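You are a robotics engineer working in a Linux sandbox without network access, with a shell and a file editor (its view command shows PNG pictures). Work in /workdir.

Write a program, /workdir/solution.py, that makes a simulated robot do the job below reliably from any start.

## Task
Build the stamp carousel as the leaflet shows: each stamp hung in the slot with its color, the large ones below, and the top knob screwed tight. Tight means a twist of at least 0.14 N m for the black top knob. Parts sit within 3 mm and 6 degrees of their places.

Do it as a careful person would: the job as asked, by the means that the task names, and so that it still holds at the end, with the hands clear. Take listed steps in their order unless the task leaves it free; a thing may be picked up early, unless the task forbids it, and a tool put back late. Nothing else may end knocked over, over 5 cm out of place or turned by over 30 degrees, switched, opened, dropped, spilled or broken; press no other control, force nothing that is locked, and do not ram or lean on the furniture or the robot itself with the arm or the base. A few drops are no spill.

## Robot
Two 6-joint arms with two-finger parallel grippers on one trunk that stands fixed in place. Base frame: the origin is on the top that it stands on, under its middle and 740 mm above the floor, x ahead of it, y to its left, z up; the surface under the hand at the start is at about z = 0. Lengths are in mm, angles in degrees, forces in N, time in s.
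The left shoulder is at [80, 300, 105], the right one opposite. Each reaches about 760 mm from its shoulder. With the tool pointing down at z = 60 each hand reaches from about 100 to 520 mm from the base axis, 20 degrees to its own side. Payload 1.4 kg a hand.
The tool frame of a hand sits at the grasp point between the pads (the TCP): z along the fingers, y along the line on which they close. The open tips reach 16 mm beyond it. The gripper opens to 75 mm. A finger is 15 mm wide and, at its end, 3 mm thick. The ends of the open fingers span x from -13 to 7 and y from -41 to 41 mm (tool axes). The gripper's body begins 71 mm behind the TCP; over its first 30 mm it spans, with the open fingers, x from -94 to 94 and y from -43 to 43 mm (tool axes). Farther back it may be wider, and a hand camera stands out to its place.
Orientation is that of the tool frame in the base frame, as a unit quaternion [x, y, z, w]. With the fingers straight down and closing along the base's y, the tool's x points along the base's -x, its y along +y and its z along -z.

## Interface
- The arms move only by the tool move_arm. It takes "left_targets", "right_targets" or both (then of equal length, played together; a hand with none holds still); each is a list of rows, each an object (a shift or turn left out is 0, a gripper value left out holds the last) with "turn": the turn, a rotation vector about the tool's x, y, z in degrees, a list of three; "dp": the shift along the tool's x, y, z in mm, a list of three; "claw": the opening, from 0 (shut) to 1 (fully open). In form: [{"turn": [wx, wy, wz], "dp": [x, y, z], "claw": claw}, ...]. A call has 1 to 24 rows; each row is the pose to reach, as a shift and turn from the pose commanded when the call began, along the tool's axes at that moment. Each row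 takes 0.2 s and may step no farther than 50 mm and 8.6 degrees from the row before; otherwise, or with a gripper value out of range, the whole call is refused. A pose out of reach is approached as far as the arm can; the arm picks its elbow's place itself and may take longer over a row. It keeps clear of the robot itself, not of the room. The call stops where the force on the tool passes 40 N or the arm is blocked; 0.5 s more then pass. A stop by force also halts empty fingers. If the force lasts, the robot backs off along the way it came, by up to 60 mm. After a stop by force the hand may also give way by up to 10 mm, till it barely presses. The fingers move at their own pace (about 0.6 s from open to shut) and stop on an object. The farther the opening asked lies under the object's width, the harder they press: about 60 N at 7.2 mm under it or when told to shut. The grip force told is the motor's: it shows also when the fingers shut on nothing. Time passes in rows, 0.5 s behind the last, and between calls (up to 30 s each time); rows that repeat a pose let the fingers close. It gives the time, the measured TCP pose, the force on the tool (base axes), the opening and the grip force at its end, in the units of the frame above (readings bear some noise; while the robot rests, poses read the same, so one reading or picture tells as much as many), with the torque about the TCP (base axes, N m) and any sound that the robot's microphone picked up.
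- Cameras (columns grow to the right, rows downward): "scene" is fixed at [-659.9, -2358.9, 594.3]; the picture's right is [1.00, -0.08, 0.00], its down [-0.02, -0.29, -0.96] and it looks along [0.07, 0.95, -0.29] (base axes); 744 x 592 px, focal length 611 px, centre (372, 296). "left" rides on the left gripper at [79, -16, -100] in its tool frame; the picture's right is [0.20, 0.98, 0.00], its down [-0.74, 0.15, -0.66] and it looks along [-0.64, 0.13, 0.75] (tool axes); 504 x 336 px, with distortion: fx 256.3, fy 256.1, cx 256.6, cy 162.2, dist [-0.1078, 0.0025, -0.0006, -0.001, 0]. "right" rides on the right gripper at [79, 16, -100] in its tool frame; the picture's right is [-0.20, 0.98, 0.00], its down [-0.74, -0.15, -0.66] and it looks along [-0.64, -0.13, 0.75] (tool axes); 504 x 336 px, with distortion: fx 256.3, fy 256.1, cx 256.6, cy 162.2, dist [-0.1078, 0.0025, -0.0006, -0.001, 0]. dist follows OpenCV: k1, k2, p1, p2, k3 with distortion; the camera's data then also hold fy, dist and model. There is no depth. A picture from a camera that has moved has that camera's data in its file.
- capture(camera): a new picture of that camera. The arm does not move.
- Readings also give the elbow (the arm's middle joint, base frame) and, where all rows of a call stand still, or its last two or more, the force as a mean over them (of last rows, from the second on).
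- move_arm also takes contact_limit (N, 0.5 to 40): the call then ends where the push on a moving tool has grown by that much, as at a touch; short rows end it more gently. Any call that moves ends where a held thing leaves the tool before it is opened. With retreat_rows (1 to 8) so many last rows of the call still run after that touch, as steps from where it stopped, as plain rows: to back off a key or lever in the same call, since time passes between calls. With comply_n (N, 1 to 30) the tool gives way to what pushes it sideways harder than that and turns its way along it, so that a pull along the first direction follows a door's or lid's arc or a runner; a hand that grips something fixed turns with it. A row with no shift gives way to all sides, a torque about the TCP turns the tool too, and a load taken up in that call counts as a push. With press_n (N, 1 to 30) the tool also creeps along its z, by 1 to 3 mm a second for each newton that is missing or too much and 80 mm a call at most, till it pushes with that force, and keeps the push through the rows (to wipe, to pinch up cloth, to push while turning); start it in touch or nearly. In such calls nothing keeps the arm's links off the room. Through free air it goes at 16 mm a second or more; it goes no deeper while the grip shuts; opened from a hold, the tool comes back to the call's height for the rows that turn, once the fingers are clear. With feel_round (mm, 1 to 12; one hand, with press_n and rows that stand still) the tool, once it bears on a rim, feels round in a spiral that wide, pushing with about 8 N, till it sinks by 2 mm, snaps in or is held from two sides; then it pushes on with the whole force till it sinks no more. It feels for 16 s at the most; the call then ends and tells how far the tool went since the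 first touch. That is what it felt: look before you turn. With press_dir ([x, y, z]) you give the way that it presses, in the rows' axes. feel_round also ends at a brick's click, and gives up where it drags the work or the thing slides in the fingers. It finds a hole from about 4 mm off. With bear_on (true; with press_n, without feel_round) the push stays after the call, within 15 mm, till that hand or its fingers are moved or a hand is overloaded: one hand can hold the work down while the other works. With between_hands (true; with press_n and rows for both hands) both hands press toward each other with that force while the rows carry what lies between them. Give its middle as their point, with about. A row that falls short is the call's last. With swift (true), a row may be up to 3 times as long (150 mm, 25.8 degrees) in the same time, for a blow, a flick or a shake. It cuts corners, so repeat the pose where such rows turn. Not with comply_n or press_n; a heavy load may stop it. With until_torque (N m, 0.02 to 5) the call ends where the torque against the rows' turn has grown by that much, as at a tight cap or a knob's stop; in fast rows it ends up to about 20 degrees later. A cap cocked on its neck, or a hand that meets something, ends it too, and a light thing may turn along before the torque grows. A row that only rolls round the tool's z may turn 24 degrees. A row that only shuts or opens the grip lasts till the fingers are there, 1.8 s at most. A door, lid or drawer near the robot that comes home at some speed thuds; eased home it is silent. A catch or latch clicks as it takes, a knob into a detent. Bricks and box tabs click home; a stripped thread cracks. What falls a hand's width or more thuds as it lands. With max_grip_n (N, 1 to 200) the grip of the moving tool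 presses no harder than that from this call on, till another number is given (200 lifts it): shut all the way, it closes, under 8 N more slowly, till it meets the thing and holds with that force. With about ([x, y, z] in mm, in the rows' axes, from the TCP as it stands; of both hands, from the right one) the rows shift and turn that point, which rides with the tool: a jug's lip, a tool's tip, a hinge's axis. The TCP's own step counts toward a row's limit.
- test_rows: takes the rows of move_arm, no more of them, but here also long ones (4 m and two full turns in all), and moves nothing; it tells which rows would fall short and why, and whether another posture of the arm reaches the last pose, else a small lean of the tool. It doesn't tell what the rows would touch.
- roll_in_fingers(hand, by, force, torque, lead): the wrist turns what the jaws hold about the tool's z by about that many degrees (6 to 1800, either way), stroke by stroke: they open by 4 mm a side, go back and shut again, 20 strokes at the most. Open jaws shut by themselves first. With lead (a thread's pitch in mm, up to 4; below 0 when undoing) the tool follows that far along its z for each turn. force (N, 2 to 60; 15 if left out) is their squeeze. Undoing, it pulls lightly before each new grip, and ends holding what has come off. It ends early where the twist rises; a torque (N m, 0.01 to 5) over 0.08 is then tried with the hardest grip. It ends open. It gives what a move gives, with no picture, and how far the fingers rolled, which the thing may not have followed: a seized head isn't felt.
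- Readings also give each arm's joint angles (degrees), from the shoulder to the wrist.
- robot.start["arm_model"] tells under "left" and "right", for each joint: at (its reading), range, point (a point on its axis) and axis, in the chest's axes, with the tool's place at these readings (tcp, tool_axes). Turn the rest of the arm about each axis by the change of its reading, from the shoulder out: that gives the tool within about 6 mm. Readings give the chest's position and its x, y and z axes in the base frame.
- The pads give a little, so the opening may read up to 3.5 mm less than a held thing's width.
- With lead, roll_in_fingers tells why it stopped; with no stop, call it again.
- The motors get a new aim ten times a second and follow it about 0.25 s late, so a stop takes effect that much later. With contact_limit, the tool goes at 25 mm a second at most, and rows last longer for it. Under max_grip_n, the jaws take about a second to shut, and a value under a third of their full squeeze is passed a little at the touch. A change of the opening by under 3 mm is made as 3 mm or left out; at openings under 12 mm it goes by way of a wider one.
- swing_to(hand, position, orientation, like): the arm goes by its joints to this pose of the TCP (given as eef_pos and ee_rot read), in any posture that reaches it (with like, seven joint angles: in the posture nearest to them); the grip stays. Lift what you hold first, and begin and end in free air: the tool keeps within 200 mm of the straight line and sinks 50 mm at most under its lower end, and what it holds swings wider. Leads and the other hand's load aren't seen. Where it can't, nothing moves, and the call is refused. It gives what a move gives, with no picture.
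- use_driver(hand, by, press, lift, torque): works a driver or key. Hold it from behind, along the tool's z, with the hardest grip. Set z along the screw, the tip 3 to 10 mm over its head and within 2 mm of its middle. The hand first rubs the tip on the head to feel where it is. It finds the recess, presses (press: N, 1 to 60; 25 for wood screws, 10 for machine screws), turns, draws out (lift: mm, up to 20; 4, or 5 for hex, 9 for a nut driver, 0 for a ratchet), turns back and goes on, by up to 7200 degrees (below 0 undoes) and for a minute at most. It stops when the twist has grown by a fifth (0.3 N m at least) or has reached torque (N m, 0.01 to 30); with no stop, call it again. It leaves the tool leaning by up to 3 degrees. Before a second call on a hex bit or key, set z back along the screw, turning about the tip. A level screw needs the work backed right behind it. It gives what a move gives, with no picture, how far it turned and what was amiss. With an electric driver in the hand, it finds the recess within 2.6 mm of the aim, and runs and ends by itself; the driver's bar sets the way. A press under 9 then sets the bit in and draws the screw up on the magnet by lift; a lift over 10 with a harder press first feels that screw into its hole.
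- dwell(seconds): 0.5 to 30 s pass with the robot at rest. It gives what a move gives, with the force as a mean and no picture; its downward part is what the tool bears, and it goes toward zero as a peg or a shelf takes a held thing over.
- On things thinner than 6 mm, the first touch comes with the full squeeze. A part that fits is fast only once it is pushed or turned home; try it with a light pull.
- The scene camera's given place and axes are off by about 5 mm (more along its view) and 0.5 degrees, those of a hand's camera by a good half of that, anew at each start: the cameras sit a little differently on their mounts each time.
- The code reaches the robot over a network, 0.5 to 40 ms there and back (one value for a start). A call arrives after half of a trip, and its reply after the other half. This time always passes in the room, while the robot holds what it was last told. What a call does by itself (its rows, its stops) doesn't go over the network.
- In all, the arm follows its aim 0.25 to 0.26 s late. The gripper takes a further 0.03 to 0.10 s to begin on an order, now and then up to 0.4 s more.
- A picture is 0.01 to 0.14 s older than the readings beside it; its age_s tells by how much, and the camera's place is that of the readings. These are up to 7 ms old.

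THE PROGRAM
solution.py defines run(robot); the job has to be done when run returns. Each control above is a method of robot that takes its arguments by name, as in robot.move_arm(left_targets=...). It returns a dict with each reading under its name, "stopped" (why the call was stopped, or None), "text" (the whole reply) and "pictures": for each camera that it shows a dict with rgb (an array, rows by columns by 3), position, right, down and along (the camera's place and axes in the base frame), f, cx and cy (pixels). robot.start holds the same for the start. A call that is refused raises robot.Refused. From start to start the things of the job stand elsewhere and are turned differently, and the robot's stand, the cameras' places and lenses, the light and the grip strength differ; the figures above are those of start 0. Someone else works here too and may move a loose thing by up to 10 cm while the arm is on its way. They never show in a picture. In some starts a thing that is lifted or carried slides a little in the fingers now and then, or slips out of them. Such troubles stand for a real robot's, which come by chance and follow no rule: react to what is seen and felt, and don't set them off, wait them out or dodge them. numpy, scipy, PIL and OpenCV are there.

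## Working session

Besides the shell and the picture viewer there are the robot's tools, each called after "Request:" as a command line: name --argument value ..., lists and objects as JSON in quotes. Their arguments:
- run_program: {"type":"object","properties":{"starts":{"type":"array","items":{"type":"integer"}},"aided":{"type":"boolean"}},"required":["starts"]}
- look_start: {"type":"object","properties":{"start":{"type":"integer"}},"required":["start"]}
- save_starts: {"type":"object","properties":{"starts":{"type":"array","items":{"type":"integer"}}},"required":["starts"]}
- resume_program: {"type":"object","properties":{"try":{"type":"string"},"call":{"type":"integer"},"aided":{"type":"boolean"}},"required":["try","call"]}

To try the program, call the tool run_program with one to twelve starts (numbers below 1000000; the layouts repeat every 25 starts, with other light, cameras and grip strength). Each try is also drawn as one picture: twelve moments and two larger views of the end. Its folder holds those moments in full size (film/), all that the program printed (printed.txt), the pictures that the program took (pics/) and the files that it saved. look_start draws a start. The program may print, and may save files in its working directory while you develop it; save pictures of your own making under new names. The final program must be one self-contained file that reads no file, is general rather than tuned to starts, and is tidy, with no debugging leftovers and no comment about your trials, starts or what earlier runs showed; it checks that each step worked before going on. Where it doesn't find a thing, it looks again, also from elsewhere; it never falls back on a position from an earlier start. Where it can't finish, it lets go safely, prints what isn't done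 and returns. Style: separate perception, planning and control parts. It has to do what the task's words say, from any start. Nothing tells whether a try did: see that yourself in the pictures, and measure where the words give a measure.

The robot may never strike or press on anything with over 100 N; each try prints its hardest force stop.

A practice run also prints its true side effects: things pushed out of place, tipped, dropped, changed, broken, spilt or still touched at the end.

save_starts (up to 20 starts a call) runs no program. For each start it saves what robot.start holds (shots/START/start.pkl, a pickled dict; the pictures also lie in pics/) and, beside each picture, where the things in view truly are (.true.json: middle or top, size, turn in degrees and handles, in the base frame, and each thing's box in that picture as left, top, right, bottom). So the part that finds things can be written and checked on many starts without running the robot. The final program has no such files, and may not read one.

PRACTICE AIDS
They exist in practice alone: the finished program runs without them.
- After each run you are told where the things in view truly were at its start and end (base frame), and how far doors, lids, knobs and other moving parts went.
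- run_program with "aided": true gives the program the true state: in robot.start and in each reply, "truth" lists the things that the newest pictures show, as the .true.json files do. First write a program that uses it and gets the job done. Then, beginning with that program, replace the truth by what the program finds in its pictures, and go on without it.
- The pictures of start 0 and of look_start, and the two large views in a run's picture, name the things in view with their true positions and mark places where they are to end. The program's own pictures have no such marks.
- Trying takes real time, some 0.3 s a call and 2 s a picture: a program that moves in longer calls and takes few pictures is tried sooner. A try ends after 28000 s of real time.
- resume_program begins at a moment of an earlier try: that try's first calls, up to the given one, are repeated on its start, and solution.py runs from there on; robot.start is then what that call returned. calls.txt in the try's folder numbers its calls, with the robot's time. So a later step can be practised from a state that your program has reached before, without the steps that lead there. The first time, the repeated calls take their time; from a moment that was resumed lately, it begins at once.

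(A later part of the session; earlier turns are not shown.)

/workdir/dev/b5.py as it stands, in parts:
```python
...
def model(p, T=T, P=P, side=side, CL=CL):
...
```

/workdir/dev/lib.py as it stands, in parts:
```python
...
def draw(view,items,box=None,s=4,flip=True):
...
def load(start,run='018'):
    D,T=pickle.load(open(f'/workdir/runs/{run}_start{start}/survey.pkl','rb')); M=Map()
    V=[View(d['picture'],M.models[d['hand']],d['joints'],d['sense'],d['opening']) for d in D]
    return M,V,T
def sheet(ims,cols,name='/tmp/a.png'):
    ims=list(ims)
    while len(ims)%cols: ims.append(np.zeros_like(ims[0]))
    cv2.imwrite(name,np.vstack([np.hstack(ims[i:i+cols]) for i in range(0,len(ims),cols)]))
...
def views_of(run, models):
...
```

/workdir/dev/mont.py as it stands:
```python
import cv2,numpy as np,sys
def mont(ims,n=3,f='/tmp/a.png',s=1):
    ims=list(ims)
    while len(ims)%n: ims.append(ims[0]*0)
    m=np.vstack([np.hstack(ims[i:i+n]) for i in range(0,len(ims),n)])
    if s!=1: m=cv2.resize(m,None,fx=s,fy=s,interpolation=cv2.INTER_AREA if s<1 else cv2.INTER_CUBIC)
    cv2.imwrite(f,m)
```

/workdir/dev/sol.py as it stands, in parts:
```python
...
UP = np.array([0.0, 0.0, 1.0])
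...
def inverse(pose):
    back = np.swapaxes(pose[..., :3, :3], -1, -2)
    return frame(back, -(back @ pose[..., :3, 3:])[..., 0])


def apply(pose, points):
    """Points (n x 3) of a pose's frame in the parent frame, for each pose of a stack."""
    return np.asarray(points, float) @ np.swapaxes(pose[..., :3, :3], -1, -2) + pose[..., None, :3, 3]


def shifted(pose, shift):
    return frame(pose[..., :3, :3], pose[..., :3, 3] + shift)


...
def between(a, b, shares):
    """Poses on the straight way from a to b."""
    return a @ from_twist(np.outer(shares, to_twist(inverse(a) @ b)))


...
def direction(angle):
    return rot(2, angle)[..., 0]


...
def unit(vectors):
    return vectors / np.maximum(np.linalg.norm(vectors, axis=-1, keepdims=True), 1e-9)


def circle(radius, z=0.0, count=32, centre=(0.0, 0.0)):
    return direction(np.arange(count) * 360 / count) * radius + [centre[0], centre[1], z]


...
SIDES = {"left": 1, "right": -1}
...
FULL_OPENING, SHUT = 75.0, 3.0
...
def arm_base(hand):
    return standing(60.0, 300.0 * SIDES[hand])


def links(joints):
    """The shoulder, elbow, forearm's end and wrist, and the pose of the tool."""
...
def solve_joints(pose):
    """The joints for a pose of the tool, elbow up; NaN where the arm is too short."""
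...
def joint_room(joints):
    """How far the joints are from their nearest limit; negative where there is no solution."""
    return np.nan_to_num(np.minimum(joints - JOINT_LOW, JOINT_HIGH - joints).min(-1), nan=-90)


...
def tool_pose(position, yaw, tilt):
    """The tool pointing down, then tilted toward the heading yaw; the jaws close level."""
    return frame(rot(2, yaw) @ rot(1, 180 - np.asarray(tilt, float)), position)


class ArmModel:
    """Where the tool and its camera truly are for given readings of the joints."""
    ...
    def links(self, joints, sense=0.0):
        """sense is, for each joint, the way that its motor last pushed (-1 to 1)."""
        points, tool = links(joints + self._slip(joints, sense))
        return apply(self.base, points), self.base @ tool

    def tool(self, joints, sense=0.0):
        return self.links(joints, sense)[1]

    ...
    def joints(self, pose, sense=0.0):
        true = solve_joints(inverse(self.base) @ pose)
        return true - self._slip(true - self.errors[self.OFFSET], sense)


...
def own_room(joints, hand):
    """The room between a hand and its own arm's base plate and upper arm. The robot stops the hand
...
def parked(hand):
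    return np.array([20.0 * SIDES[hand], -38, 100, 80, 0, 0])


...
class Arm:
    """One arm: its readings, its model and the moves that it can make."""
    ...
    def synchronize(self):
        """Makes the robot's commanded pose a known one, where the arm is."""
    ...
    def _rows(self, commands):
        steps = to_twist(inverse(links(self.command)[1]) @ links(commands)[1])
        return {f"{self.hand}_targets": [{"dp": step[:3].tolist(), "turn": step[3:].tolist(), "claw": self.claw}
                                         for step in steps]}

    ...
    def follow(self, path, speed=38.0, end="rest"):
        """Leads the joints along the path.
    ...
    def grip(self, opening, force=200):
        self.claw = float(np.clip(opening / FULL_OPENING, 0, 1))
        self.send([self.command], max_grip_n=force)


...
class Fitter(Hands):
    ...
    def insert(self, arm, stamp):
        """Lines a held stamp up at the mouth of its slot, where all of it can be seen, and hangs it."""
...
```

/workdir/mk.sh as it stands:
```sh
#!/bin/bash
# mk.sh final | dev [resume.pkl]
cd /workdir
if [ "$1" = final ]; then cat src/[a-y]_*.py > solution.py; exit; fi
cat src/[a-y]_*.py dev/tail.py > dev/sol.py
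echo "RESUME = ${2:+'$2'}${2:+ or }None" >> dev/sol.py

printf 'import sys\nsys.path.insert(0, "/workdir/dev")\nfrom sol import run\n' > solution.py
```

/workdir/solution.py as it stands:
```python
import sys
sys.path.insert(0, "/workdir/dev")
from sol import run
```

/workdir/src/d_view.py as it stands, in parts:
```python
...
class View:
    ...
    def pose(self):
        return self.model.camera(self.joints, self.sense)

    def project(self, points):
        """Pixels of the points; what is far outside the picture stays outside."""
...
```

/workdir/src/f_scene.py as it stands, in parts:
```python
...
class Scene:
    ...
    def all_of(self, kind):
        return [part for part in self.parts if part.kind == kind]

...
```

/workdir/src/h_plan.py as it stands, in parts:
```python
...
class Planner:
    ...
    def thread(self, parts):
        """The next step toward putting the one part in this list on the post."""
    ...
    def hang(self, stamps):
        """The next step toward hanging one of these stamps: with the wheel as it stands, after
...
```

```bash
cd /workdir; cat dev/p1.py | head -30; cat dev/lib.py; grep -n "TROUBLE" runs/034_start203/trace.txt | cut -c1-170; awk -F'[][ ]' '$2>=795 && $2<=850' runs/034_start203/trace.txt | cut -c1-200
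```

```text
from lib import *
from t18 import kind_of
import time,sys
class FakeArm:
    def __init__(s,h,m): s.hand,s.model,s.joints,s.sense,s.opening=h,m,parked(h),np.zeros(6),40
    @property
    def pose(s): return s.model.tool(s.joints)
def perceive(s):
    M,V,T=load(s); S=Scene(); S.map=M; t=time.time()
    S.find_wheels(V); y=np.mean([p.pose[1,3] for p in S.parts])
    S.discover(V,['foot'],(y-500,y+500),.6); y=S.pose[1,3]
    kinds=[k for k in SHAPES if k not in WHEELS and k!='foot']
    S.discover(V,kinds,(y-480,y+560),.68); m=S.missing()
    if m: S.discover(V,kinds,(y-480,y+560),.55)
    S.read_colors(V)
    W={k:T[k.replace(' ',' stamp ')] for k in WHEELS}
    a=np.array([S.one(k).pose[:2,3] for k in W]); b=np.array([t_['centre'][:2] for t_ in W.values()])
    G=standing(*a.mean(0),0,heading(a[0]-a[1])-heading(b[0]-b[1]))@standing(*-b.mean(0)); out=[]
    for p in S.parts:
        n=min(T,key=lambda n:np.linalg.norm(apply(G,[T[n]['centre']])[0,:2]-p.pose[:2,3])); d=np.linalg.norm(apply(G,[T[n]['centre']])[0,:2]-p.pose[:2,3])
        if p.kind=='foot': continue
        if d>4 or kind_of(n)!=p.kind or (p.color and n!=str(p)): out.append(f'!!{p} {n} {d:.0f}')
        elif p.color: out.append(f"{d:.1f}/{wrap(yaw_of(p.pose)-yaw_of(G)-T[n]['yaw']):.0f}/{p.label:.1f}")
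        else: out.append(f'{d:.1f}')
    print(s,'foot',S.pose[:2,3],'missing',m,S.missing(),f'{time.time()-t:.0f}s',len(M.sightings),' '.join(out),S.one('large wheel').dots,S.one('small wheel').dots)
    return S
if __name__=='__main__':
    for s in map(int,sys.argv[1:]):
        S=perceive(s); pickle.dump(S,open(f'/tmp/scene{s}.pkl','wb'))
import glob,pickle,os,sys
import numpy as np
np.set_printoptions(precision=2,suppress=True,linewidth=170)
for _f in sorted(glob.glob('/workdir/src/[a-y]_*.py')): exec(compile(open(_f).read(),_f,'exec'))
from mont import mont
def draw(view,items,box=None,s=4,flip=True):
    im=np.clip((view.rgb[...,::-1]/255)**.8*255,0,255).astype(np.uint8)
    if box is None: x0,y0,w,h=0,0,504,336
    else: x0,y0,w,h=[int(b) for b in box]
    im=cv2.warpAffine(im,np.array([[s,0,-x0*s],[0,s,-y0*s]],float),(int(w*s),int(h*s)),flags=cv2.INTER_CUBIC)
    for shape,pose,col in items:
        for p in outline(view,shape,pose).pixels:
            cv2.circle(im,tuple(np.rint((p-[x0,y0])*s*16).astype(int)),16 if s>2 else 6,col,-1,cv2.LINE_AA,4)
    return cv2.rotate(im,cv2.ROTATE_180) if flip else im
def around(view,shape,pose,size=330,pad=10):
    p=np.concatenate([view.project(apply(pose,s.points)) for s in shape.solids+shape.marks]); c=(p.min(0)+p.max(0))/2; w=int((p.max(0)-p.min(0)).max()+2*pad)
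    return cv2.resize(draw(view,[(shape,pose,(255,255,0))],(c[0]-w/2,c[1]-w/2,w,w),size/w),(size,size))
def load(start,run='018'):
    D,T=pickle.load(open(f'/workdir/runs/{run}_start{start}/survey.pkl','rb')); M=Map()
    V=[View(d['picture'],M.models[d['hand']],d['joints'],d['sense'],d['opening']) for d in D]
    return M,V,T
def sheet(ims,cols,name='/tmp/a.png'):
    ims=list(ims)
    while len(ims)%cols: ims.append(np.zeros_like(ims[0]))
    cv2.imwrite(name,np.vstack([np.hstack(ims[i:i+cols]) for i in range(0,len(ims),cols)]))
class _Rec: pass
sys.modules['sol']=sys.modules[__name__]
def picture(run,index):
    import json
    fs=[f for f in sorted(glob.glob(run+'/pics/*.png'),key=lambda f:int(f.split('/')[-1].split('_')[0])) if not f.split('/')[-1].startswith('000')]
    f=fs[index-1]; d=json.load(open(f[:-3]+'json')); d['rgb']=cv2.imread(f)[...,::-1]; return d
def records(pattern,names=None):
    for run in sorted(glob.glob(f'/workdir/runs/{pattern}')):
        if not os.path.exists(run+'/rec.pkl'): continue
        f=open(run+'/rec.pkl','rb')
        while True:
            try: name,index,hand,joints,sense,opening,S,k,flag,truth=pickle.load(f)
            except EOFError: break
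            if names and name not in names: continue
            for q in S.parts: q.shape=SHAPES[q.kind]
            yield dict(run=run,name=name,index=index,S=S,part=S.parts[k],flag=flag,truth=truth,view=lambda a=(run,index),b=(S.map.models[hand],joints,sense,opening):View(picture(*a),*b))
def true_of(T,p):
    n={'large wheel':'large stamp wheel','small wheel':'small stamp wheel'}.get(p.kind,str(p))
    return T.get(n) or next((t for k,t in T.items() if all(w in k for w in str(p).split())),None)
def views_of(run, models):
    f = open(run + '/views.pkl', 'rb'); out = []
    while True:
        try: index, hand, joints, sense, opening, truth = pickle.load(f)
        except EOFError: return out
        if index: pic = picture(run, index)
        else:
            import json; pic = json.load(open(f'{run}/pics/000_{hand}.json')); pic['rgb'] = cv2.imread(f'{run}/pics/000_{hand}.png')[..., ::-1]
        v = View(pic, models[hand], joints, sense, opening); v.truth, v.index = truth, index; out.append(v)
24:[135 p41 269s]   TROUBLE the long sleeve sticks on the post
30:[146 p43 289s]   TROUBLE the long sleeve sticks on the post
36:[157 p45 311s]   TROUBLE the long sleeve sticks on the post
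83:[219 p59 434s]   TROUBLE the large pink stamp is not where it was
116:[266 p70 528s]   TROUBLE row 5 (row 5: the arm would meet the robot's body; short by 4.0 mm and 0.0 degrees)
242:[456 p109 939s]   TROUBLE row 9 (row 9: the arm would meet the other arm; short by 4.0 mm and 0.0 degrees)
245:[463 p110 950s]   TROUBLE row 6 (row 6: the arm would meet the robot's body; short by 4.0 mm and 0.0 degrees)
249:[473 p111 970s]   TROUBLE row 5 (row 5: the arm would meet the robot's body; short by 4.0 mm and 0.0 degrees)
274:[512 p120 1043s]   TROUBLE the short sleeve sticks on the post
301:[575 p131 1159s]   TROUBLE row 4 (row 4: the arm can't take that pose from this posture; short by 10.0 mm and 2.0 degrees)
459:[807 p184 1602s]   TROUBLE stopped in row 10 (right hand): the force on the tool passed its limit at 40 N (the readings are from after the stop) (hand on the robot's 
[795 p182 1582s]   held True sup 0.89 n 57 x1 [ 0.  -0.1 -0.1  0.3  0.1 -0.6] label 0.0 
[795 p182 1582s]   release at [ -0.4   1.1 188.1]
[797 p183 1583s]   threaded True sup 0.87 n 87 x1 [  0.5   0.7 187.5]
[798 p183 1585s] TAKE right knob cost 2.0 tilt 46 way 0 ang 0.0 [ 157.9 -157.1    0. ]
[804 p184 1597s]   seen sup 0.84 n 104 x1 [ 0.8 -0.5 -1.7  0.   0.  -2.7] label 0.0
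[805 p184 1600s]    STOP stopped in row 10 (right hand): the force on the tool passed its limit at 40 N (the readings are from after the stop) (hand on the robot's body); the 
[807 p184 1602s]   TROUBLE stopped in row 10 (right hand): the force on the tool passed its limit at 40 N (the readings are from after the stop) (hand on the robot's body); the commanded pose is now t
[807 p184 1602s] TAKE right knob cost 2.2 tilt 46 way 0 ang 0.0 [ 157.9 -157.1    0. ]
[811 p185 1608s]   seen sup 0.85 n 104 x1 [ 0.8  1.4 -0.3  0.   0.  -2.4] label 0.0
[813 p185 1613s]   width 28.5
[815 p186 1615s]   held True sup 0.94 n 65 x1 [ 0.7  0.4  1.2 -0.2 -3.4  1.5] label 0.0 
[815 p186 1615s] TABLE right knob cost 5.8 tilt 43 way 0 ang 0.0 [260.  -57.6   0. ]
[817 p187 1619s]   held True sup 0.94 n 65 x1 [ 0.4 -0.1 -0.  -0.1 -0.2 -0.2] label 0.0 
[819 p187 1624s]   release at [ -80.3 -188.4    0.8]
[822 p188 1628s]   seen sup 0.97 n 100 x1 [ 0.  -0.  -0.7  0.   0.  -2.2] label 0.0
[823 p188 1629s] TAKE right knob cost 1.3 tilt 46 way 0 ang 0.0 [260.6 -56.    0. ]
[827 p189 1634s]   seen sup 0.87 n 104 x1 [-0.2 -1.5 -0.   0.   0.  -1.1] label 0.0
[830 p189 1641s]   width 28.5
[832 p190 1643s]   held True sup 0.91 n 64 x1 [ 0.1  0.2  0.4 -1.1 -3.4  0.9] label 0.0 
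[832 p190 1643s] TABLE right knob cost 5.8 tilt 43 way 0 ang 0.0 [260.  -57.6   0. ]
[834 p191 1645s]   held True sup 0.98 n 63 x1 [ 0.4 -0.1 -0.2 -0.4  0.3  0.8] label 0.0 
[836 p191 1649s]   release at [ -79.7 -188.4    0.5]
[839 p192 1654s]   seen sup 0.93 n 101 x1 [-0.1  1.6 -0.3  0.   0.  -0.9] label 0.0
[840 p192 1655s] TAKE right knob cost 1.3 tilt 46 way 0 ang 0.0 [261.3 -56.1   0. ]
[844 p193 1660s]   seen sup 0.94 n 104 x1 [ 0.  -1.  -0.3  0.   0.  -0.1] label 0.0
[846 p193 1664s]   width 28.5
[848 p194 1667s]   held True sup 0.92 n 66 x1 [-0.9  0.5  1.   0.2 -2.2 -0.9] label 0.0 
[848 p194 1667s] TABLE right knob cost 5.8 tilt 44 way 0 ang 0.0 [260.  -57.7   0. ]
[850 p195 1668s]   held True sup 0.92 n 65 x1 [ 0.8 -0.  -0.2  0.3 -0.3  1.3] label 0.0 
```

View /workdir/runs/034_start203/film.png

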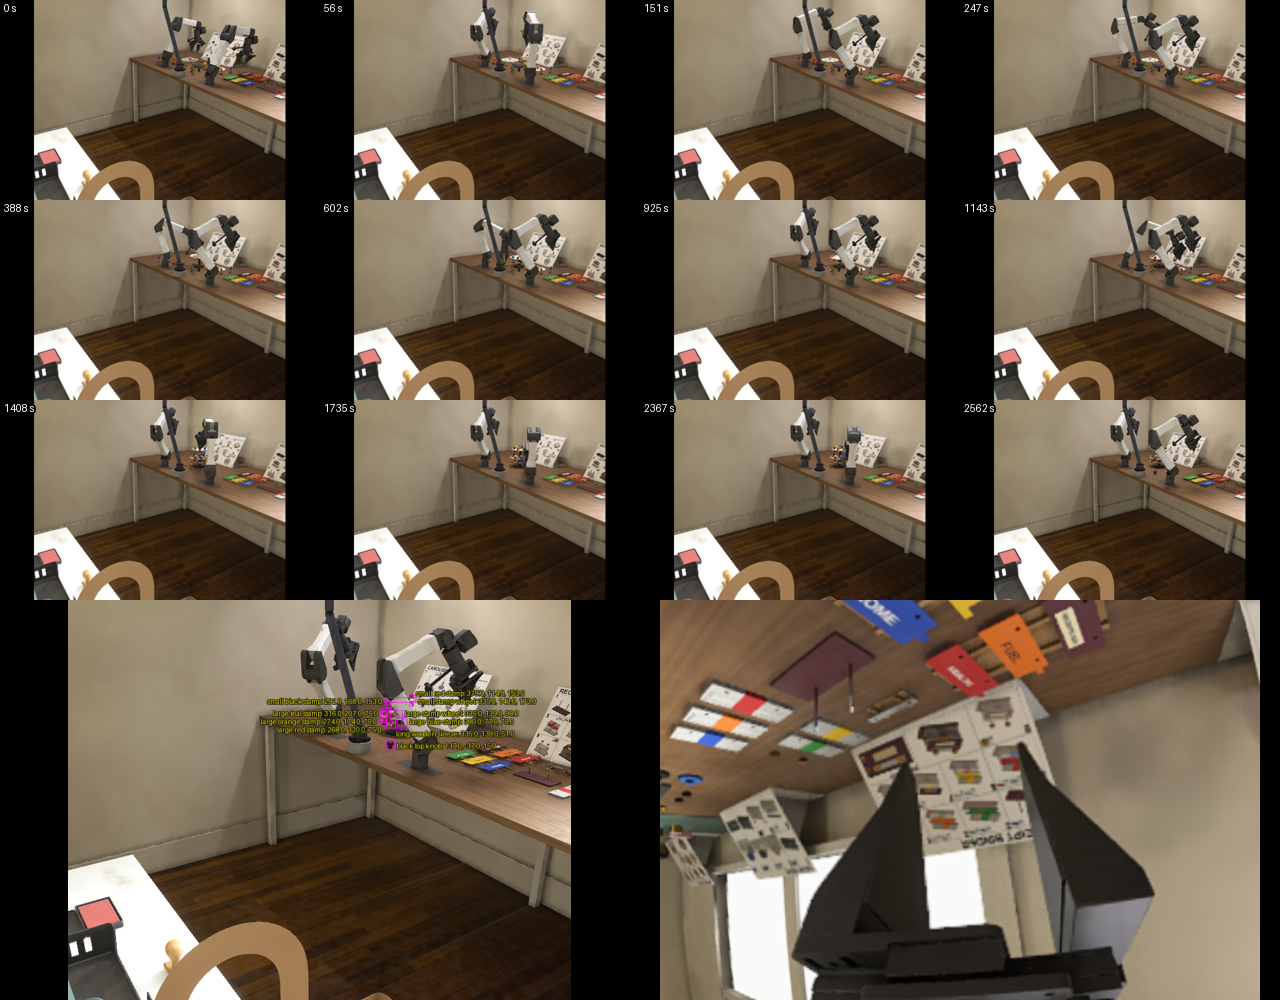

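```bash
cd /workdir/dev; cat > c1.py <<'E'
from lib import *
def job_at(run,n):
    j=pickle.load(open(f'/workdir/runs/{run}/st/{n}.pkl','rb')); return j
def show(j,st):
    a=j.arms[st.hand]; tool=st.pose@st.grasp
    q=a.model.joints(tool); pts,t=links(q); nb=arm_base(st.hand)
    print(st.hand,st.part,'cost',round(st.cost,1),'way',st.way,'tool',tool[:3,3],'z',tool[:3,2],'x',tool[:3,0],'q',q)
    print('  nominal tool',(nb@t)[:3,3],'links',apply(nb,pts).round().tolist(),'cam',(nb@t@a.model.mount)[:3,3],'own',own_room(q[None],st.hand))
    print('  base err',a.model.errors[:12])
if __name__=='__main__':
    j=job_at('034_start203',798); show(j,j.planner.thread([j.scene.one('knob')]))
    j=job_at('034_start204',370); show(j,j.planner.hang([s for s in j.scene.all_of('large stamp') if not s.fitted]))
    for n in sorted(int(f[:-4]) for f in os.listdir('/workdir/runs/034_start203/st')):
        if n in range(255,266) or n in range(445,473) or n in range(560,575):
            j=job_at('034_start203',n); k='large stamp' if n<500 else 'small stamp'
            st=j.planner.hang([s for s in j.scene.all_of(k) if not s.fitted]); print(n,st.action)
            if st.action=='take': show(j,st)
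E
python3 c1.py; ls b*.py; cat b5.py; grep -n -B6 "can't take" ../runs/034_start203/trace.txt | cut -c1-200
```

```text
right knob cost 2.0 way 0 tool [ 157.22 -157.4    21.69] z [ 0.64  0.32 -0.69] x [-0.62 -0.31 -0.72] q [ 84.06 -50.07 161.79  35.39  34.31  45.46]
  nominal tool [ 144.62 -142.08   30.43] links [[62.0, -280.0, 105.0], [41.0, -481.0, 274.0], [67.0, -233.0, 240.0], [71.0, -193.0, 177.0]] cam [  25.08 -190.28   43.01] own [8.82]
  base err [ 9.97 -2.14 -4.48 -0.01 -1.48 -0.   -0.71  0.99  0.12  2.46  1.44  1.93]
right large orange stamp cost 1.8 way 3 tool [153.51 264.07  63.6 ] z [-0.1   0.53 -0.84] x [ 0.16 -0.82 -0.54] q [ 78.56  53.05  42.74  50.2  -13.38 -16.06]
  nominal tool [148.79 272.97  77.25] links [[64.0, -280.0, 105.0], [106.0, -74.0, 264.0], [155.0, 171.0, 299.0], [164.0, 212.0, 237.0]] cam [153.38 150.59 115.1 ] own [101.73]
  base err [ 2.74  1.66 -5.82  0.07 -0.81 -0.   -0.1   0.16 -0.21  2.45  0.67 -2.59]
259 take
left large blue stamp cost 1.7 way 0 tool [219.24 435.06  63.77] z [ 0.31  0.29 -0.91] x [-0.66 -0.62 -0.42] q [ 38.14 -25.14 139.    46.46  -3.23  -0.59]
  nominal tool [208.32 427.79  58.89] links [[76.0, 312.0, 105.0], [-12.0, 243.0, 344.0], [183.0, 396.0, 300.0], [202.0, 412.0, 230.0]] cam [140.73 345.57 127.01] own [10.16]
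  base err [-10.67   2.25  -1.17   0.15  -0.61  -0.    -1.25   0.24  -0.52  -4.64   0.41  -4.86]
447 take
right large red stamp cost 1.3 way 1 tool [143.72 211.    63.77] z [-0.04  0.42 -0.91] x [ 0.09 -0.9  -0.42] q [ 81.01  44.07  55.35  52.3   -9.18 -15.11]
  nominal tool [128.05 227.3   82.32] links [[63.0, -280.0, 105.0], [92.0, -99.0, 295.0], [131.0, 150.0, 314.0], [137.0, 184.0, 249.0]] cam [129.13 106.87 129.59] own [98.26]
  base err [10.55 -2.04 -5.04 -0.04 -1.53 -0.   -0.7   0.87  0.07  2.57  1.42  1.96]
456 take
right large red stamp cost 1.3 way 1 tool [145.86 210.56  63.6 ] z [-0.32  0.44 -0.84] x [ 0.49 -0.68 -0.54] q [ 77.18  42.06  60.26  50.47 -27.17 -45.25]
  nominal tool [130.56 226.97  83.13] links [[64.0, -280.0, 105.0], [104.0, -108.0, 301.0], [160.0, 138.0, 307.0], [167.0, 171.0, 242.0]] cam [193.22 117.62 112.35] own [120.6]
  base err [10.5  -1.98 -4.99 -0.02 -1.52 -0.   -0.69  0.89  0.1   2.52  1.44  1.96]
463 take
left large red stamp cost 1.8 way 0 tool [140.79 214.57  63.77] z [ 0.41 -0.1  -0.91] x [-0.88  0.22 -0.42] q [-49.69 -47.64 146.71  65.44 -14.45 -29.31]
  nominal tool [142.75 234.4   61.58] links [[73.0, 285.0, 105.0], [-53.0, 433.0, 283.0], [109.0, 242.0, 304.0], [122.0, 227.0, 232.0]] cam [ 34.95 245.65 128.17] own [8.88]
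  base err [-10.49   1.97  -2.51   0.    -0.73  -0.    -1.25   0.39  -0.57  -4.51   0.3   -4.84]
563 take
right small green stamp cost 0.9 way 0 tool [112.35 -50.49  57.6 ] z [-0.01  0.54 -0.84] x [ 0.01 -0.84 -0.54] q [ 76.92 -23.34 139.99  27.39 -10.49 -13.28]
  nominal tool [100.67 -35.13  72.27] links [[65.0, -281.0, 105.0], [41.0, -382.0, 347.0], [97.0, -143.0, 291.0], [106.0, -101.0, 231.0]] cam [  91.5  -160.71  103.35] own [26.54]
  base err [10.41 -1.92 -5.43 -0.03 -1.51 -0.   -0.69  0.91  0.01  2.62  1.45  1.96]
b1.py
b2.py
b3.py
b4.py
b5.py
body.py
exec(open('b4.py').read().split('def model')[0])
CL = np.array([r[2] for r in rec]) * 75
def model(p, T=T, P=P, side=side, CL=CL):
    one = np.ones(len(T))
    h = np.array([[p[0] * one, 0 * one, p[1] * one, p[2] * one], [p[3] * one, p[4] * side, p[5] * one, p[6] * one]] +
                 [[p[7] * one, s * p[8] * one, p[9] * one, p[10] * one] for s in (-1, 1)] +
                 [[p[11] * one, s * (p[12] + p[15] * (CL - 46) / 2), p[13] * one, p[14] * one] for s in (-1, 1)]).transpose(2, 0, 1)
    q = p[16:]
    C = np.einsum('nij,nkj->nki', T[:, :3, :3], h[..., :3]) + T[:, None, :3, 3]; R = h[..., 3]
    def cap(a, b, r):
        a, b = np.asarray(a, float), np.asarray(b, float)
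        share = np.clip(np.sum((C - a) * (b - a), -1) / np.sum((b - a) ** 2, -1), 0, 1)
        return (np.linalg.norm(C - a - share[..., None] * (b - a), axis=-1) - R - r)
    return np.array([cap([q[0], -q[1], q[2]], [q[0], q[1], q[2]], q[3]), cap(P[:, None, 0], P[:, None, 1], q[4])])
if __name__ == '__main__':
  best = None
  for seed in range(16):
    rng = np.random.default_rng(seed)
    p0 = np.array([-52, -63, 67, 82, -18, -120, 20, -2, 58, -63, 15, -2, 42, -20, 16, 0, 1, 76, 40, 36, 46.]); pi = p0 + rng.normal(0, 8, len(p0)) * (seed > 0); pi[15] = 0.3
    def res(p):
        m = model(p).min((0, 2)); return np.r_[np.where(S > 0, m, np.minimum(m, 0)), 0.03 * (p - p0)]
    r = least_squares(res, pi, loss='soft_l1', f_scale=2, max_nfev=80); print(seed, round(r.cost), end='; ')
    if best is None or r.cost < best.cost: best = r
  r = best; print(); print(r.x)
  M = model(r.x); m = M.min((0, 2)); w = M.min(2).argmin(0); k = M.min(0).argmin(1)
  for j in range(2): print(j, [int(((w == j) & (k == i) & (S > 0)).sum()) for i in range(6)], np.percentile(m[(S > 0) & (w == j)], [0, 5, 25, 50, 75, 95, 100]))
  print('free', np.percentile(m[S == 0], [0, 5, 25, 50]))
  tools = standing(17, 125) @ GRIPS['collar'].grasps; q = solve_joints(tools).reshape(-1, 6); ok = joint_room(q) > 3
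  p, t = links(q[ok]); room = np.full(len(q), -99.); room[ok] = model(r.x, t, p, np.ones(ok.sum()), np.full(ok.sum(), 46.)).min((0, 2))
  print(TILTS)
  for h, row in zip(HEADINGS, room.reshape(36, -1)):
    if row.max() > -99: print(int(h), ' '.join('   .' if x == -99 else f'{x:4.0f}' for x in row))
295-[562 p129 1137s]   threaded True sup 0.85 n 131 x1 [  0.1   0.3 111.8]
296-[563 p129 1139s] TAKE left small wheel cost 0.1 tilt 33 way 0 ang 0.0 [417.7 -33.5   0. ]
297-[567 p130 1145s]   seen sup 0.99 n 201 x1 [-0.7 -0.1 -0.7  0.   0.   0.1] label 0.0
298-[570 p130 1152s]   width 22.9
299-[572 p131 1154s]   held True sup 0.95 n 193 x1 [ 0.7  1.   0.5 -0.2 -0.1  0.1] label 0.0 
300-[572 p131 1154s] POST left small wheel cost 0.2 tilt 33 way 0 ang 0.0 [  0.   0. 158.]
301:[575 p131 1159s]   TROUBLE row 4 (row 4: the arm can't take that pose from this posture; short by 10.0 mm and 2.0 degrees)Traceback (most recent call last):
  File "/workdir/dev/c1.py", line 16, in <module>
    st=j.planner.hang([s for s in j.scene.all_of(k) if not s.fitted]); print(n,st.action)
  File "/workdir/src/h_plan.py", line 352, in hang
    hold, angle = holds[0], self.slot_heading(holds[0].part)
                            ~~~~~~~~~~~~~~~~~^^^^^^^^^^^^^^^
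  File "/workdir/src/h_plan.py", line 378, in slot_heading
    return heading(self.scene.seat_of(stamp)[:3, 3] - self.scene.pose[:3, 3])
                   ~~~~~~~~~~~~~~~~~~^^^^^^^
  File "/workdir/src/f_scene.py", line 85, in seat_of
    wheel = self.wheel_for(stamp)
  File "/workdir/src/f_scene.py", line 81, in wheel_for
    return next(self.one(wheel) for wheel in CARRIES if CARRIES[wheel] == stamp.kind)
StopIteration
```

```bash
cd /workdir/dev; cat > c2.py <<'E'
from lib import *
run='/workdir/runs/034_start203'
j=pickle.load(open(run+'/st/798.pkl','rb'))
V=views_of(run,j.scene.map.models)
ims=[]
for target in ([60,300,20],[60,-300,20],[-30,0,20]):
    sc=[]
    for v in V:
        p=apply(inverse(v.pose),[target])[0]
        if p[2]>80:
            px=v.project(p)
            if abs(px[0]-252)<200 and abs(px[1]-150)<130: sc.append((np.linalg.norm(p),v.index,v))
    sc.sort(key=lambda x:x[0]); print(target,[(round(a),b) for a,b,c in sc[:8]])
    for a,b,v in sc[:6:2]:
        im=draw(v,[],s=1.2,flip=False)
        for x in range(-100,201,50):
            for y in range(target[1]-150,target[1]+151,50):
                p=apply(inverse(v.pose),[[x,y,0]])[0]
                if p[2]>30:
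                    px=v.project(p)*1.2
                    if abs(px).max()<2000: cv2.circle(im,tuple(px.astype(int)),2,(0,255,255),-1); cv2.putText(im,f'{x},{y}',tuple(px.astype(int)),0,0.3,(0,255,0))
        ims.append(im)
sheet(ims,3)
E
python3 c2.py
```

```text
[60, 300, 20] [(297, 110), (313, 109), (457, 162), (459, 344), (467, 161), (468, 343), (482, 144), (491, 4)]
[60, -300, 20] [(358, 154), (378, 155), (472, 12), (500, 11), (538, 73), (543, 114), (549, 78), (560, 77)]
[-30, 0, 20] [(282, 144), (302, 145), (359, 78), (363, 77), (455, 25), (577, 17), (590, 8)]
```

View /tmp/a.png

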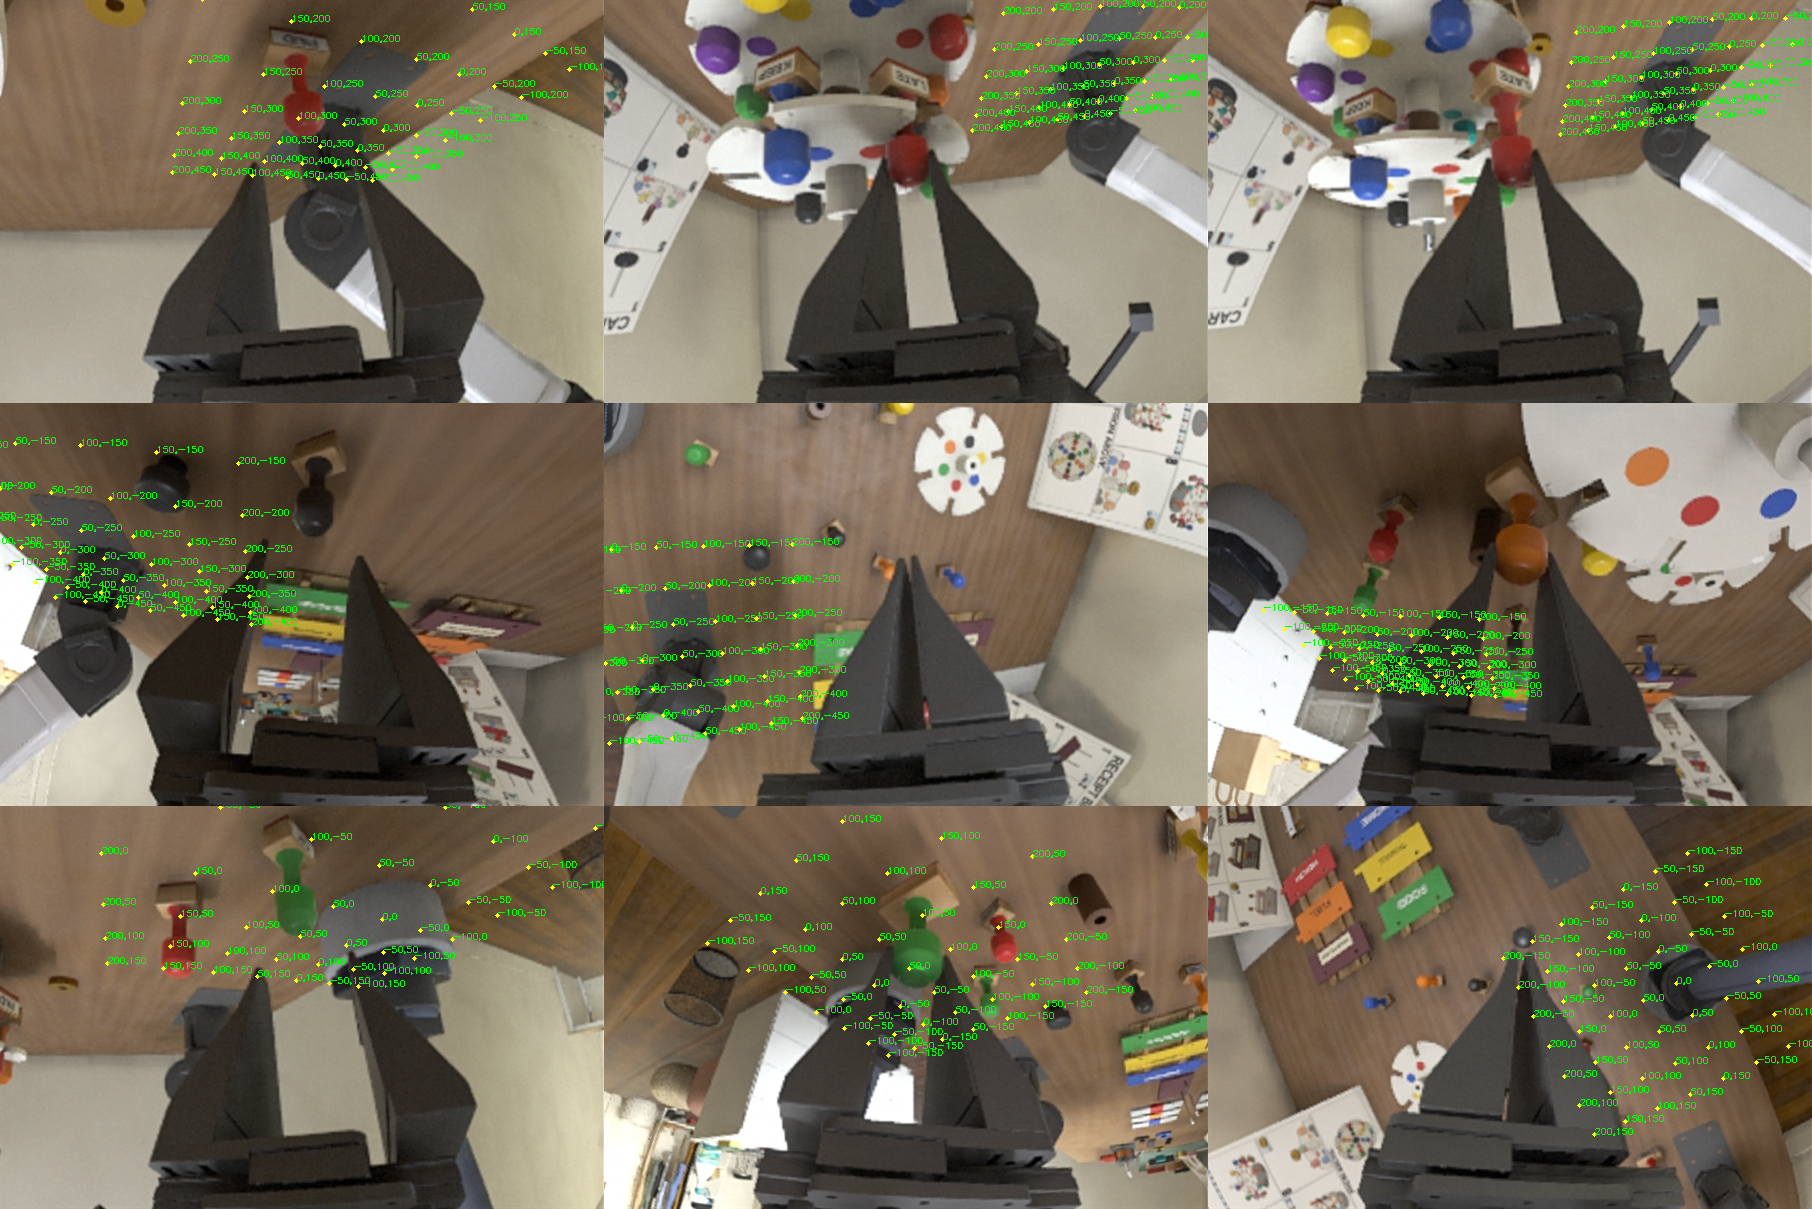

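```bash
cd /workdir/dev; cat b4.py | head -30; cat > body3.py <<'E'
import sys, pickle
sys.path.insert(0, '/workdir/dev')
from sol import *
import sol
def run(robot):
    rng = np.random.default_rng(robot.start['left_eef_pos'][0].__hash__() % 1000); out = []
    arms = {hand: Arm(robot, hand, ArmModel(hand)) for hand in SIDES}
    for hand, arm in arms.items():
        arm.synchronize(); arm.grip(SHUT); arm.follow([parked(hand)], end='roughly')
    for hand, arm in arms.items():
        base = arm_base(hand); other = arm_base('left' if hand == 'right' else 'right')[:3, 3]
        for where, count in (('other', 260), ('mast', 260)):
            n = 0
            while n < count:
                centre = other if where == 'other' else np.array([-20., 0, 0])
                a = rng.uniform(-180, 180); r = rng.uniform(50, 170) if where == 'other' else rng.uniform(60, 170); z = rng.choice([rng.uniform(0, 70), rng.uniform(20, 260)])
                place = centre + direction(a) * r + z * UP
                if place[0] < -30: continue
                tool = tool_pose(place, rng.uniform(0, 360), rng.uniform(-45, 60))
                away = direction(a) + (0.6 * direction(0) if where == 'mast' else 0)
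                hover = shifted(tool, unit(away) * 130)
                q = solve_joints(inverse(base) @ between(hover, tool, np.linspace(0, 1, 8)))
                if joint_room(q).min() < 3 or own_room(q, hand).min() < 15: continue
                n += 1
                rows = np.vstack([np.linspace(arm.command, q[0], 8)[1:], q[-1:]])
                arm.claw = 43 / 75
                try: rep = robot.test_rows(**arm._rows(rows))
                except robot.Refused as e: rep = {'text': 'REFUSED ' + str(e)}
                out.append((hand, where, hover, tool, rep['text']))
    pickle.dump((out, {h: a.joints for h, a in arms.items()}), open('body3.pkl', 'wb'))
E
cd ..; ./mk.sh dev; printf 'import sys\nsys.path.insert(0, "/workdir/dev")\nfrom body3 import run\n' > solution.py
```

```text
import pickle
from sol import *
from scipy.optimize import least_squares
rec = pickle.load(open('body2.pkl','rb'))
Q = np.array([solve_joints(t) for _, t, _, _ in rec]); S = np.array([r[3] for r in rec]); side = np.array([SIDES[r[0]] for r in rec])
P, T = links(Q)
def model(p, K):
    h = p[:4 * K].reshape(K, 4); q = p[4 * K:]
    loc = h[None, :, :3] * np.stack([np.ones(len(S)), side, np.ones(len(S))], 1)[:, None]
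    C = np.einsum('nij,nkj->nki', T[:, :3, :3], loc) + T[:, None, :3, 3]; R = h[:, 3]
    def cap(a, b, r):
        a, b = np.asarray(a, float), np.asarray(b, float)
        share = np.clip(np.sum((C - a) * (b - a), -1) / np.sum((b - a) ** 2, -1), 0, 1)
        return (np.linalg.norm(C - a - share[..., None] * (b - a), axis=-1) - R - r)
    d = abs(C - [q[0], 0, 0]) - q[1:4]
    b = np.linalg.norm(np.maximum(d, 0), axis=-1) + np.minimum(d.max(-1), 0) - R
    return np.array([b, cap(P[:, None, 0], P[:, None, 1], q[4]), cap([0, 0, 0], [0, 0, q[5]], q[6])])
best = None
for seed in range(14):
    rng = np.random.default_rng(seed)
    h0 = np.array([[-44, 0, -90, 60], [87, -17, -110, 35], [-44, 35, -73, 30], [-44, -35, -73, 30], [-20, 25, -30, 20], [-20, -25, -30, 20], [0, 0, 0, 25]], float) + rng.normal(0, 8, (7, 4)) * (seed > 0)
    K = len(h0); p0 = np.r_[h0.ravel(), 0, 36, 100, 67, 33, 105, 45]
    def res(p):
        m = model(p, K).min((0, 2)); return np.r_[np.where(S > 0, m, np.minimum(m, 0)), 0.02 * (p - p0)]
    r = least_squares(res, p0, loss='soft_l1', f_scale=2, max_nfev=60); print(seed, round(r.cost), end='; ')
    if best is None or r.cost < best.cost: best = r
r = best; print(); print(r.x[:4 * K].reshape(K, 4), r.x[4 * K:])
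M = model(r.x, K); m = M.min((0, 2)); w = M.min(2).argmin(0); k = M.min(0).argmin(1)
for j in range(3): print(j, [int(((w == j) & (k == i) & (S > 0)).sum()) for i in range(K)], np.percentile(m[(S > 0) & (w == j)], [0, 5, 25, 50, 75, 95, 100]) if (w[S > 0] == j).any() else '')
print('free', np.percentile(m[S == 0], [0, 5, 25, 50]))
```

Request:
run_program --starts '[0,1]'

```text
start 0: the program ran to its end; ended at 12 s after 1046 calls; force stops 0; side effects: none; picture: runs/035_start0/film.png
truly, at the start (base frame, mm): long wooden sleeve middle [277.0, -287.0, 33.0], turned -9.0 degrees; large stamp wheel middle [438.0, 73.0, 15.0], turned -72.0 degrees; large red stamp middle [288.0, -59.0, 32.0], turned 160.0 degrees; large blue stamp middle [84.0, 126.0, 32.0], turned -72.0 degrees; large purple stamp middle [283.0, 103.0, 32.0], turned -103.0 degrees; large green stamp middle [375.0, 272.0, 32.0], turned -136.0 degrees; large teal stamp middle [219.0, -104.0, 32.0], turned 171.0 degrees; large orange stamp middle [161.0, 132.0, 32.0], turned -164.0 degrees; short wooden sleeve middle [456.0, -121.0, 23.0], turned 109.0 degrees; small stamp wheel middle [419.0, -390.0, 15.0], turned 91.0 degrees; small black stamp middle [218.0, -483.0, 29.0], turned -131.0 degrees; small orange stamp middle [378.0, -497.0, 29.0], turned -32.0 degrees; small green stamp middle [174.0, -154.0, 29.0], turned -160.0 degrees; small red stamp middle [228.0, -353.0, 29.0], turned -9.0 degrees; small blue stamp middle [469.0, -272.0, 29.0], turned 21.0 degrees; small yellow stamp middle [181.0, -372.0, 29.0], turned 177.0 degrees
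truly, at the end (base frame, mm): long wooden sleeve middle [277.0, -287.0, 33.0], turned -9.0 degrees; large stamp wheel middle [438.0, 73.0, 15.0], turned -72.0 degrees; large red stamp middle [288.0, -59.0, 32.0], turned 160.0 degrees; large blue stamp middle [84.0, 126.0, 32.0], turned -72.0 degrees; large purple stamp middle [283.0, 103.0, 32.0], turned -103.0 degrees; large green stamp middle [375.0, 272.0, 32.0], turned -136.0 degrees; large teal stamp middle [219.0, -104.0, 32.0], turned 171.0 degrees; large orange stamp middle [161.0, 132.0, 32.0], turned -164.0 degrees; short wooden sleeve middle [456.0, -121.0, 23.0], turned 109.0 degrees; small stamp wheel middle [419.0, -390.0, 15.0], turned 91.0 degrees; small black stamp middle [218.0, -483.0, 29.0], turned -131.0 degrees; small orange stamp middle [378.0, -497.0, 29.0], turned -32.0 degrees; small green stamp middle [174.0, -154.0, 29.0], turned -160.0 degrees; small red stamp middle [228.0, -353.0, 29.0], turned -9.0 degrees; small blue stamp middle [469.0, -272.0, 29.0], turned 21.0 degrees; small yellow stamp middle [181.0, -372.0, 29.0], turned 177.0 degrees

start 1: the program ran to its end; ended at 41 s after 1046 calls; force stops 0; side effects: none; picture: runs/035_start1/film.png
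truly, at the start (base frame, mm): long wooden sleeve middle [399.0, 21.0, 33.0], turned 35.0 degrees; large stamp wheel middle [395.0, 345.0, 15.0], turned -85.0 degrees; large blue stamp middle [361.0, 571.0, 32.0], turned -74.0 degrees; large green stamp middle [200.0, 187.0, 32.0], turned 57.0 degrees; large pink stamp middle [375.0, 504.0, 32.0], turned 77.0 degrees; large teal stamp middle [216.0, -74.0, 32.0], turned 139.0 degrees; short wooden sleeve middle [491.0, 216.0, 23.0], turned 70.0 degrees; small stamp wheel middle [402.0, -100.0, 15.0], turned -17.0 degrees; small orange stamp middle [106.0, -112.0, 29.0], turned -84.0 degrees; small green stamp middle [241.0, 98.0, 29.0], turned 117.0 degrees; small red stamp middle [244.0, -3.0, 29.0], turned -15.0 degrees; small blue stamp middle [288.0, 36.0, 29.0], turned -68.0 degrees; small yellow stamp middle [473.0, 34.0, 29.0], turned 111.0 degrees; brass collar middle [460.0, 148.0, 4.0], turned 132.0 degrees; black top knob middle [129.0, 67.0, 15.0], turned 180.0 degrees; binder front cover middle [465.0, -296.0, 16.0], turned 0.0 degrees
truly, at the end (base frame, mm): long wooden sleeve middle [399.0, 21.0, 33.0], turned 35.0 degrees; large stamp wheel middle [395.0, 345.0, 15.0], turned -85.0 degrees; large blue stamp middle [361.0, 571.0, 32.0], turned -74.0 degrees; large green stamp middle [200.0, 187.0, 32.0], turned 57.0 degrees; large pink stamp middle [375.0, 504.0, 32.0], turned 77.0 degrees; large teal stamp middle [216.0, -74.0, 32.0], turned 139.0 degrees; short wooden sleeve middle [491.0, 216.0, 23.0], turned 70.0 degrees; small stamp wheel middle [402.0, -100.0, 15.0], turned -17.0 degrees; small orange stamp middle [106.0, -112.0, 29.0], turned -84.0 degrees; small green stamp middle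 [241.0, 98.0, 29.0], turned 117.0 degrees; small red stamp middle [244.0, -3.0, 29.0], turned -15.0 degrees; small blue stamp middle [288.0, 36.0, 29.0], turned -68.0 degrees; small yellow stamp middle [473.0, 34.0, 29.0], turned 111.0 degrees; brass collar middle [460.0, 148.0, 4.0], turned 132.0 degrees; black top knob middle [129.0, 67.0, 15.0], turned 180.0 degrees; yellow tab card middle [297.0, -382.0, 14.0], turned 0.0 degrees
```

```bash
cd /workdir/dev; cat > c3.py <<'E'
from lib import *
import re, collections
D=[]
for s in (0,1):
    out,J=pickle.load(open(f'/workdir/runs/035_start{s}/body3.pkl','rb')); D+=[(o+(J,)) for o in out]
c=collections.Counter((w,re.sub(r'[\d.]+','N',t)[:150]) for h,w,a,b,t,J in D)
for k,v in c.most_common(14): print(v,k)
print([t for h,w,a,b,t,J in D if 'other arm' in t][0])
print([t for h,w,a,b,t,J in D if 'body' in t][0])
print(D[0][-1])
E
python3 c3.py
```

```text
559 ('mast', 'every row is in reach')
303 ('other', 'every row is in reach')
148 ('mast', "right hand would fall short: row N (row N: the arm would meet the robot's body; short by N mm and N degrees; no clear posture reaches the last pose fr")
143 ('mast', "left hand would fall short: row N (row N: the arm would meet the robot's body; short by N mm and N degrees; no clear posture reaches the last pose fro")
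110 ('other', "left hand would fall short: row N, N (row N: the arm would meet the robot's body; short by N mm and N degrees; no clear posture reaches the last pose ")
105 ('other', "right hand would fall short: row N, N (row N: the arm would meet the robot's body; short by N mm and N degrees; no clear posture reaches the last pose")
75 ('other', "right hand would fall short: row N (row N: the arm would meet the robot's body; short by N mm and N degrees; no clear posture reaches the last pose fr")
69 ('other', "left hand would fall short: row N (row N: the arm would meet the robot's body; short by N mm and N degrees; no clear posture reaches the last pose fro")
42 ('other', 'right hand would fall short: row N (row N: the arm would meet the other arm; short by N mm and N degrees; no clear posture reaches the last pose from ')
41 ('other', "left hand would fall short: row N, N, N (row N: the arm would meet the robot's body; short by N mm and N degrees; no clear posture reaches the last po")
41 ('other', "right hand would fall short: row N, N, N (row N: the arm would meet the robot's body; short by N mm and N degrees; no clear posture reaches the last p")
38 ('other', 'left hand would fall short: row N (row N: the arm would meet the other arm; short by N mm and N degrees; no clear posture reaches the last pose from h')
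34 ('other', "left hand would fall short: row N, N (row N: the arm would meet the robot's body; short by N mm and N degrees; another posture of the arm reaches the ")
33 ('other', "right hand would fall short: row N, N (row N: the arm would meet the robot's body; short by N mm and N degrees; another posture of the arm reaches the")
left hand would fall short: row 6, 7, 8 (row 6: the arm would meet the other arm; short by 5.0 mm and 1.0 degrees; no clear posture reaches the last pose from here)
left hand would fall short: row 7, 8 (row 7: the arm would meet the robot's body; short by 88.0 mm and 12.0 degrees; another posture of the arm reaches the last pose)
{'left': array([ 19.78, -38.18, 100.04,  79.8 ,  -0.41,  -0.2 ]), 'right': array([-19.61, -37.84,  99.28,  78.9 ,   1.39,   0.21])}
```

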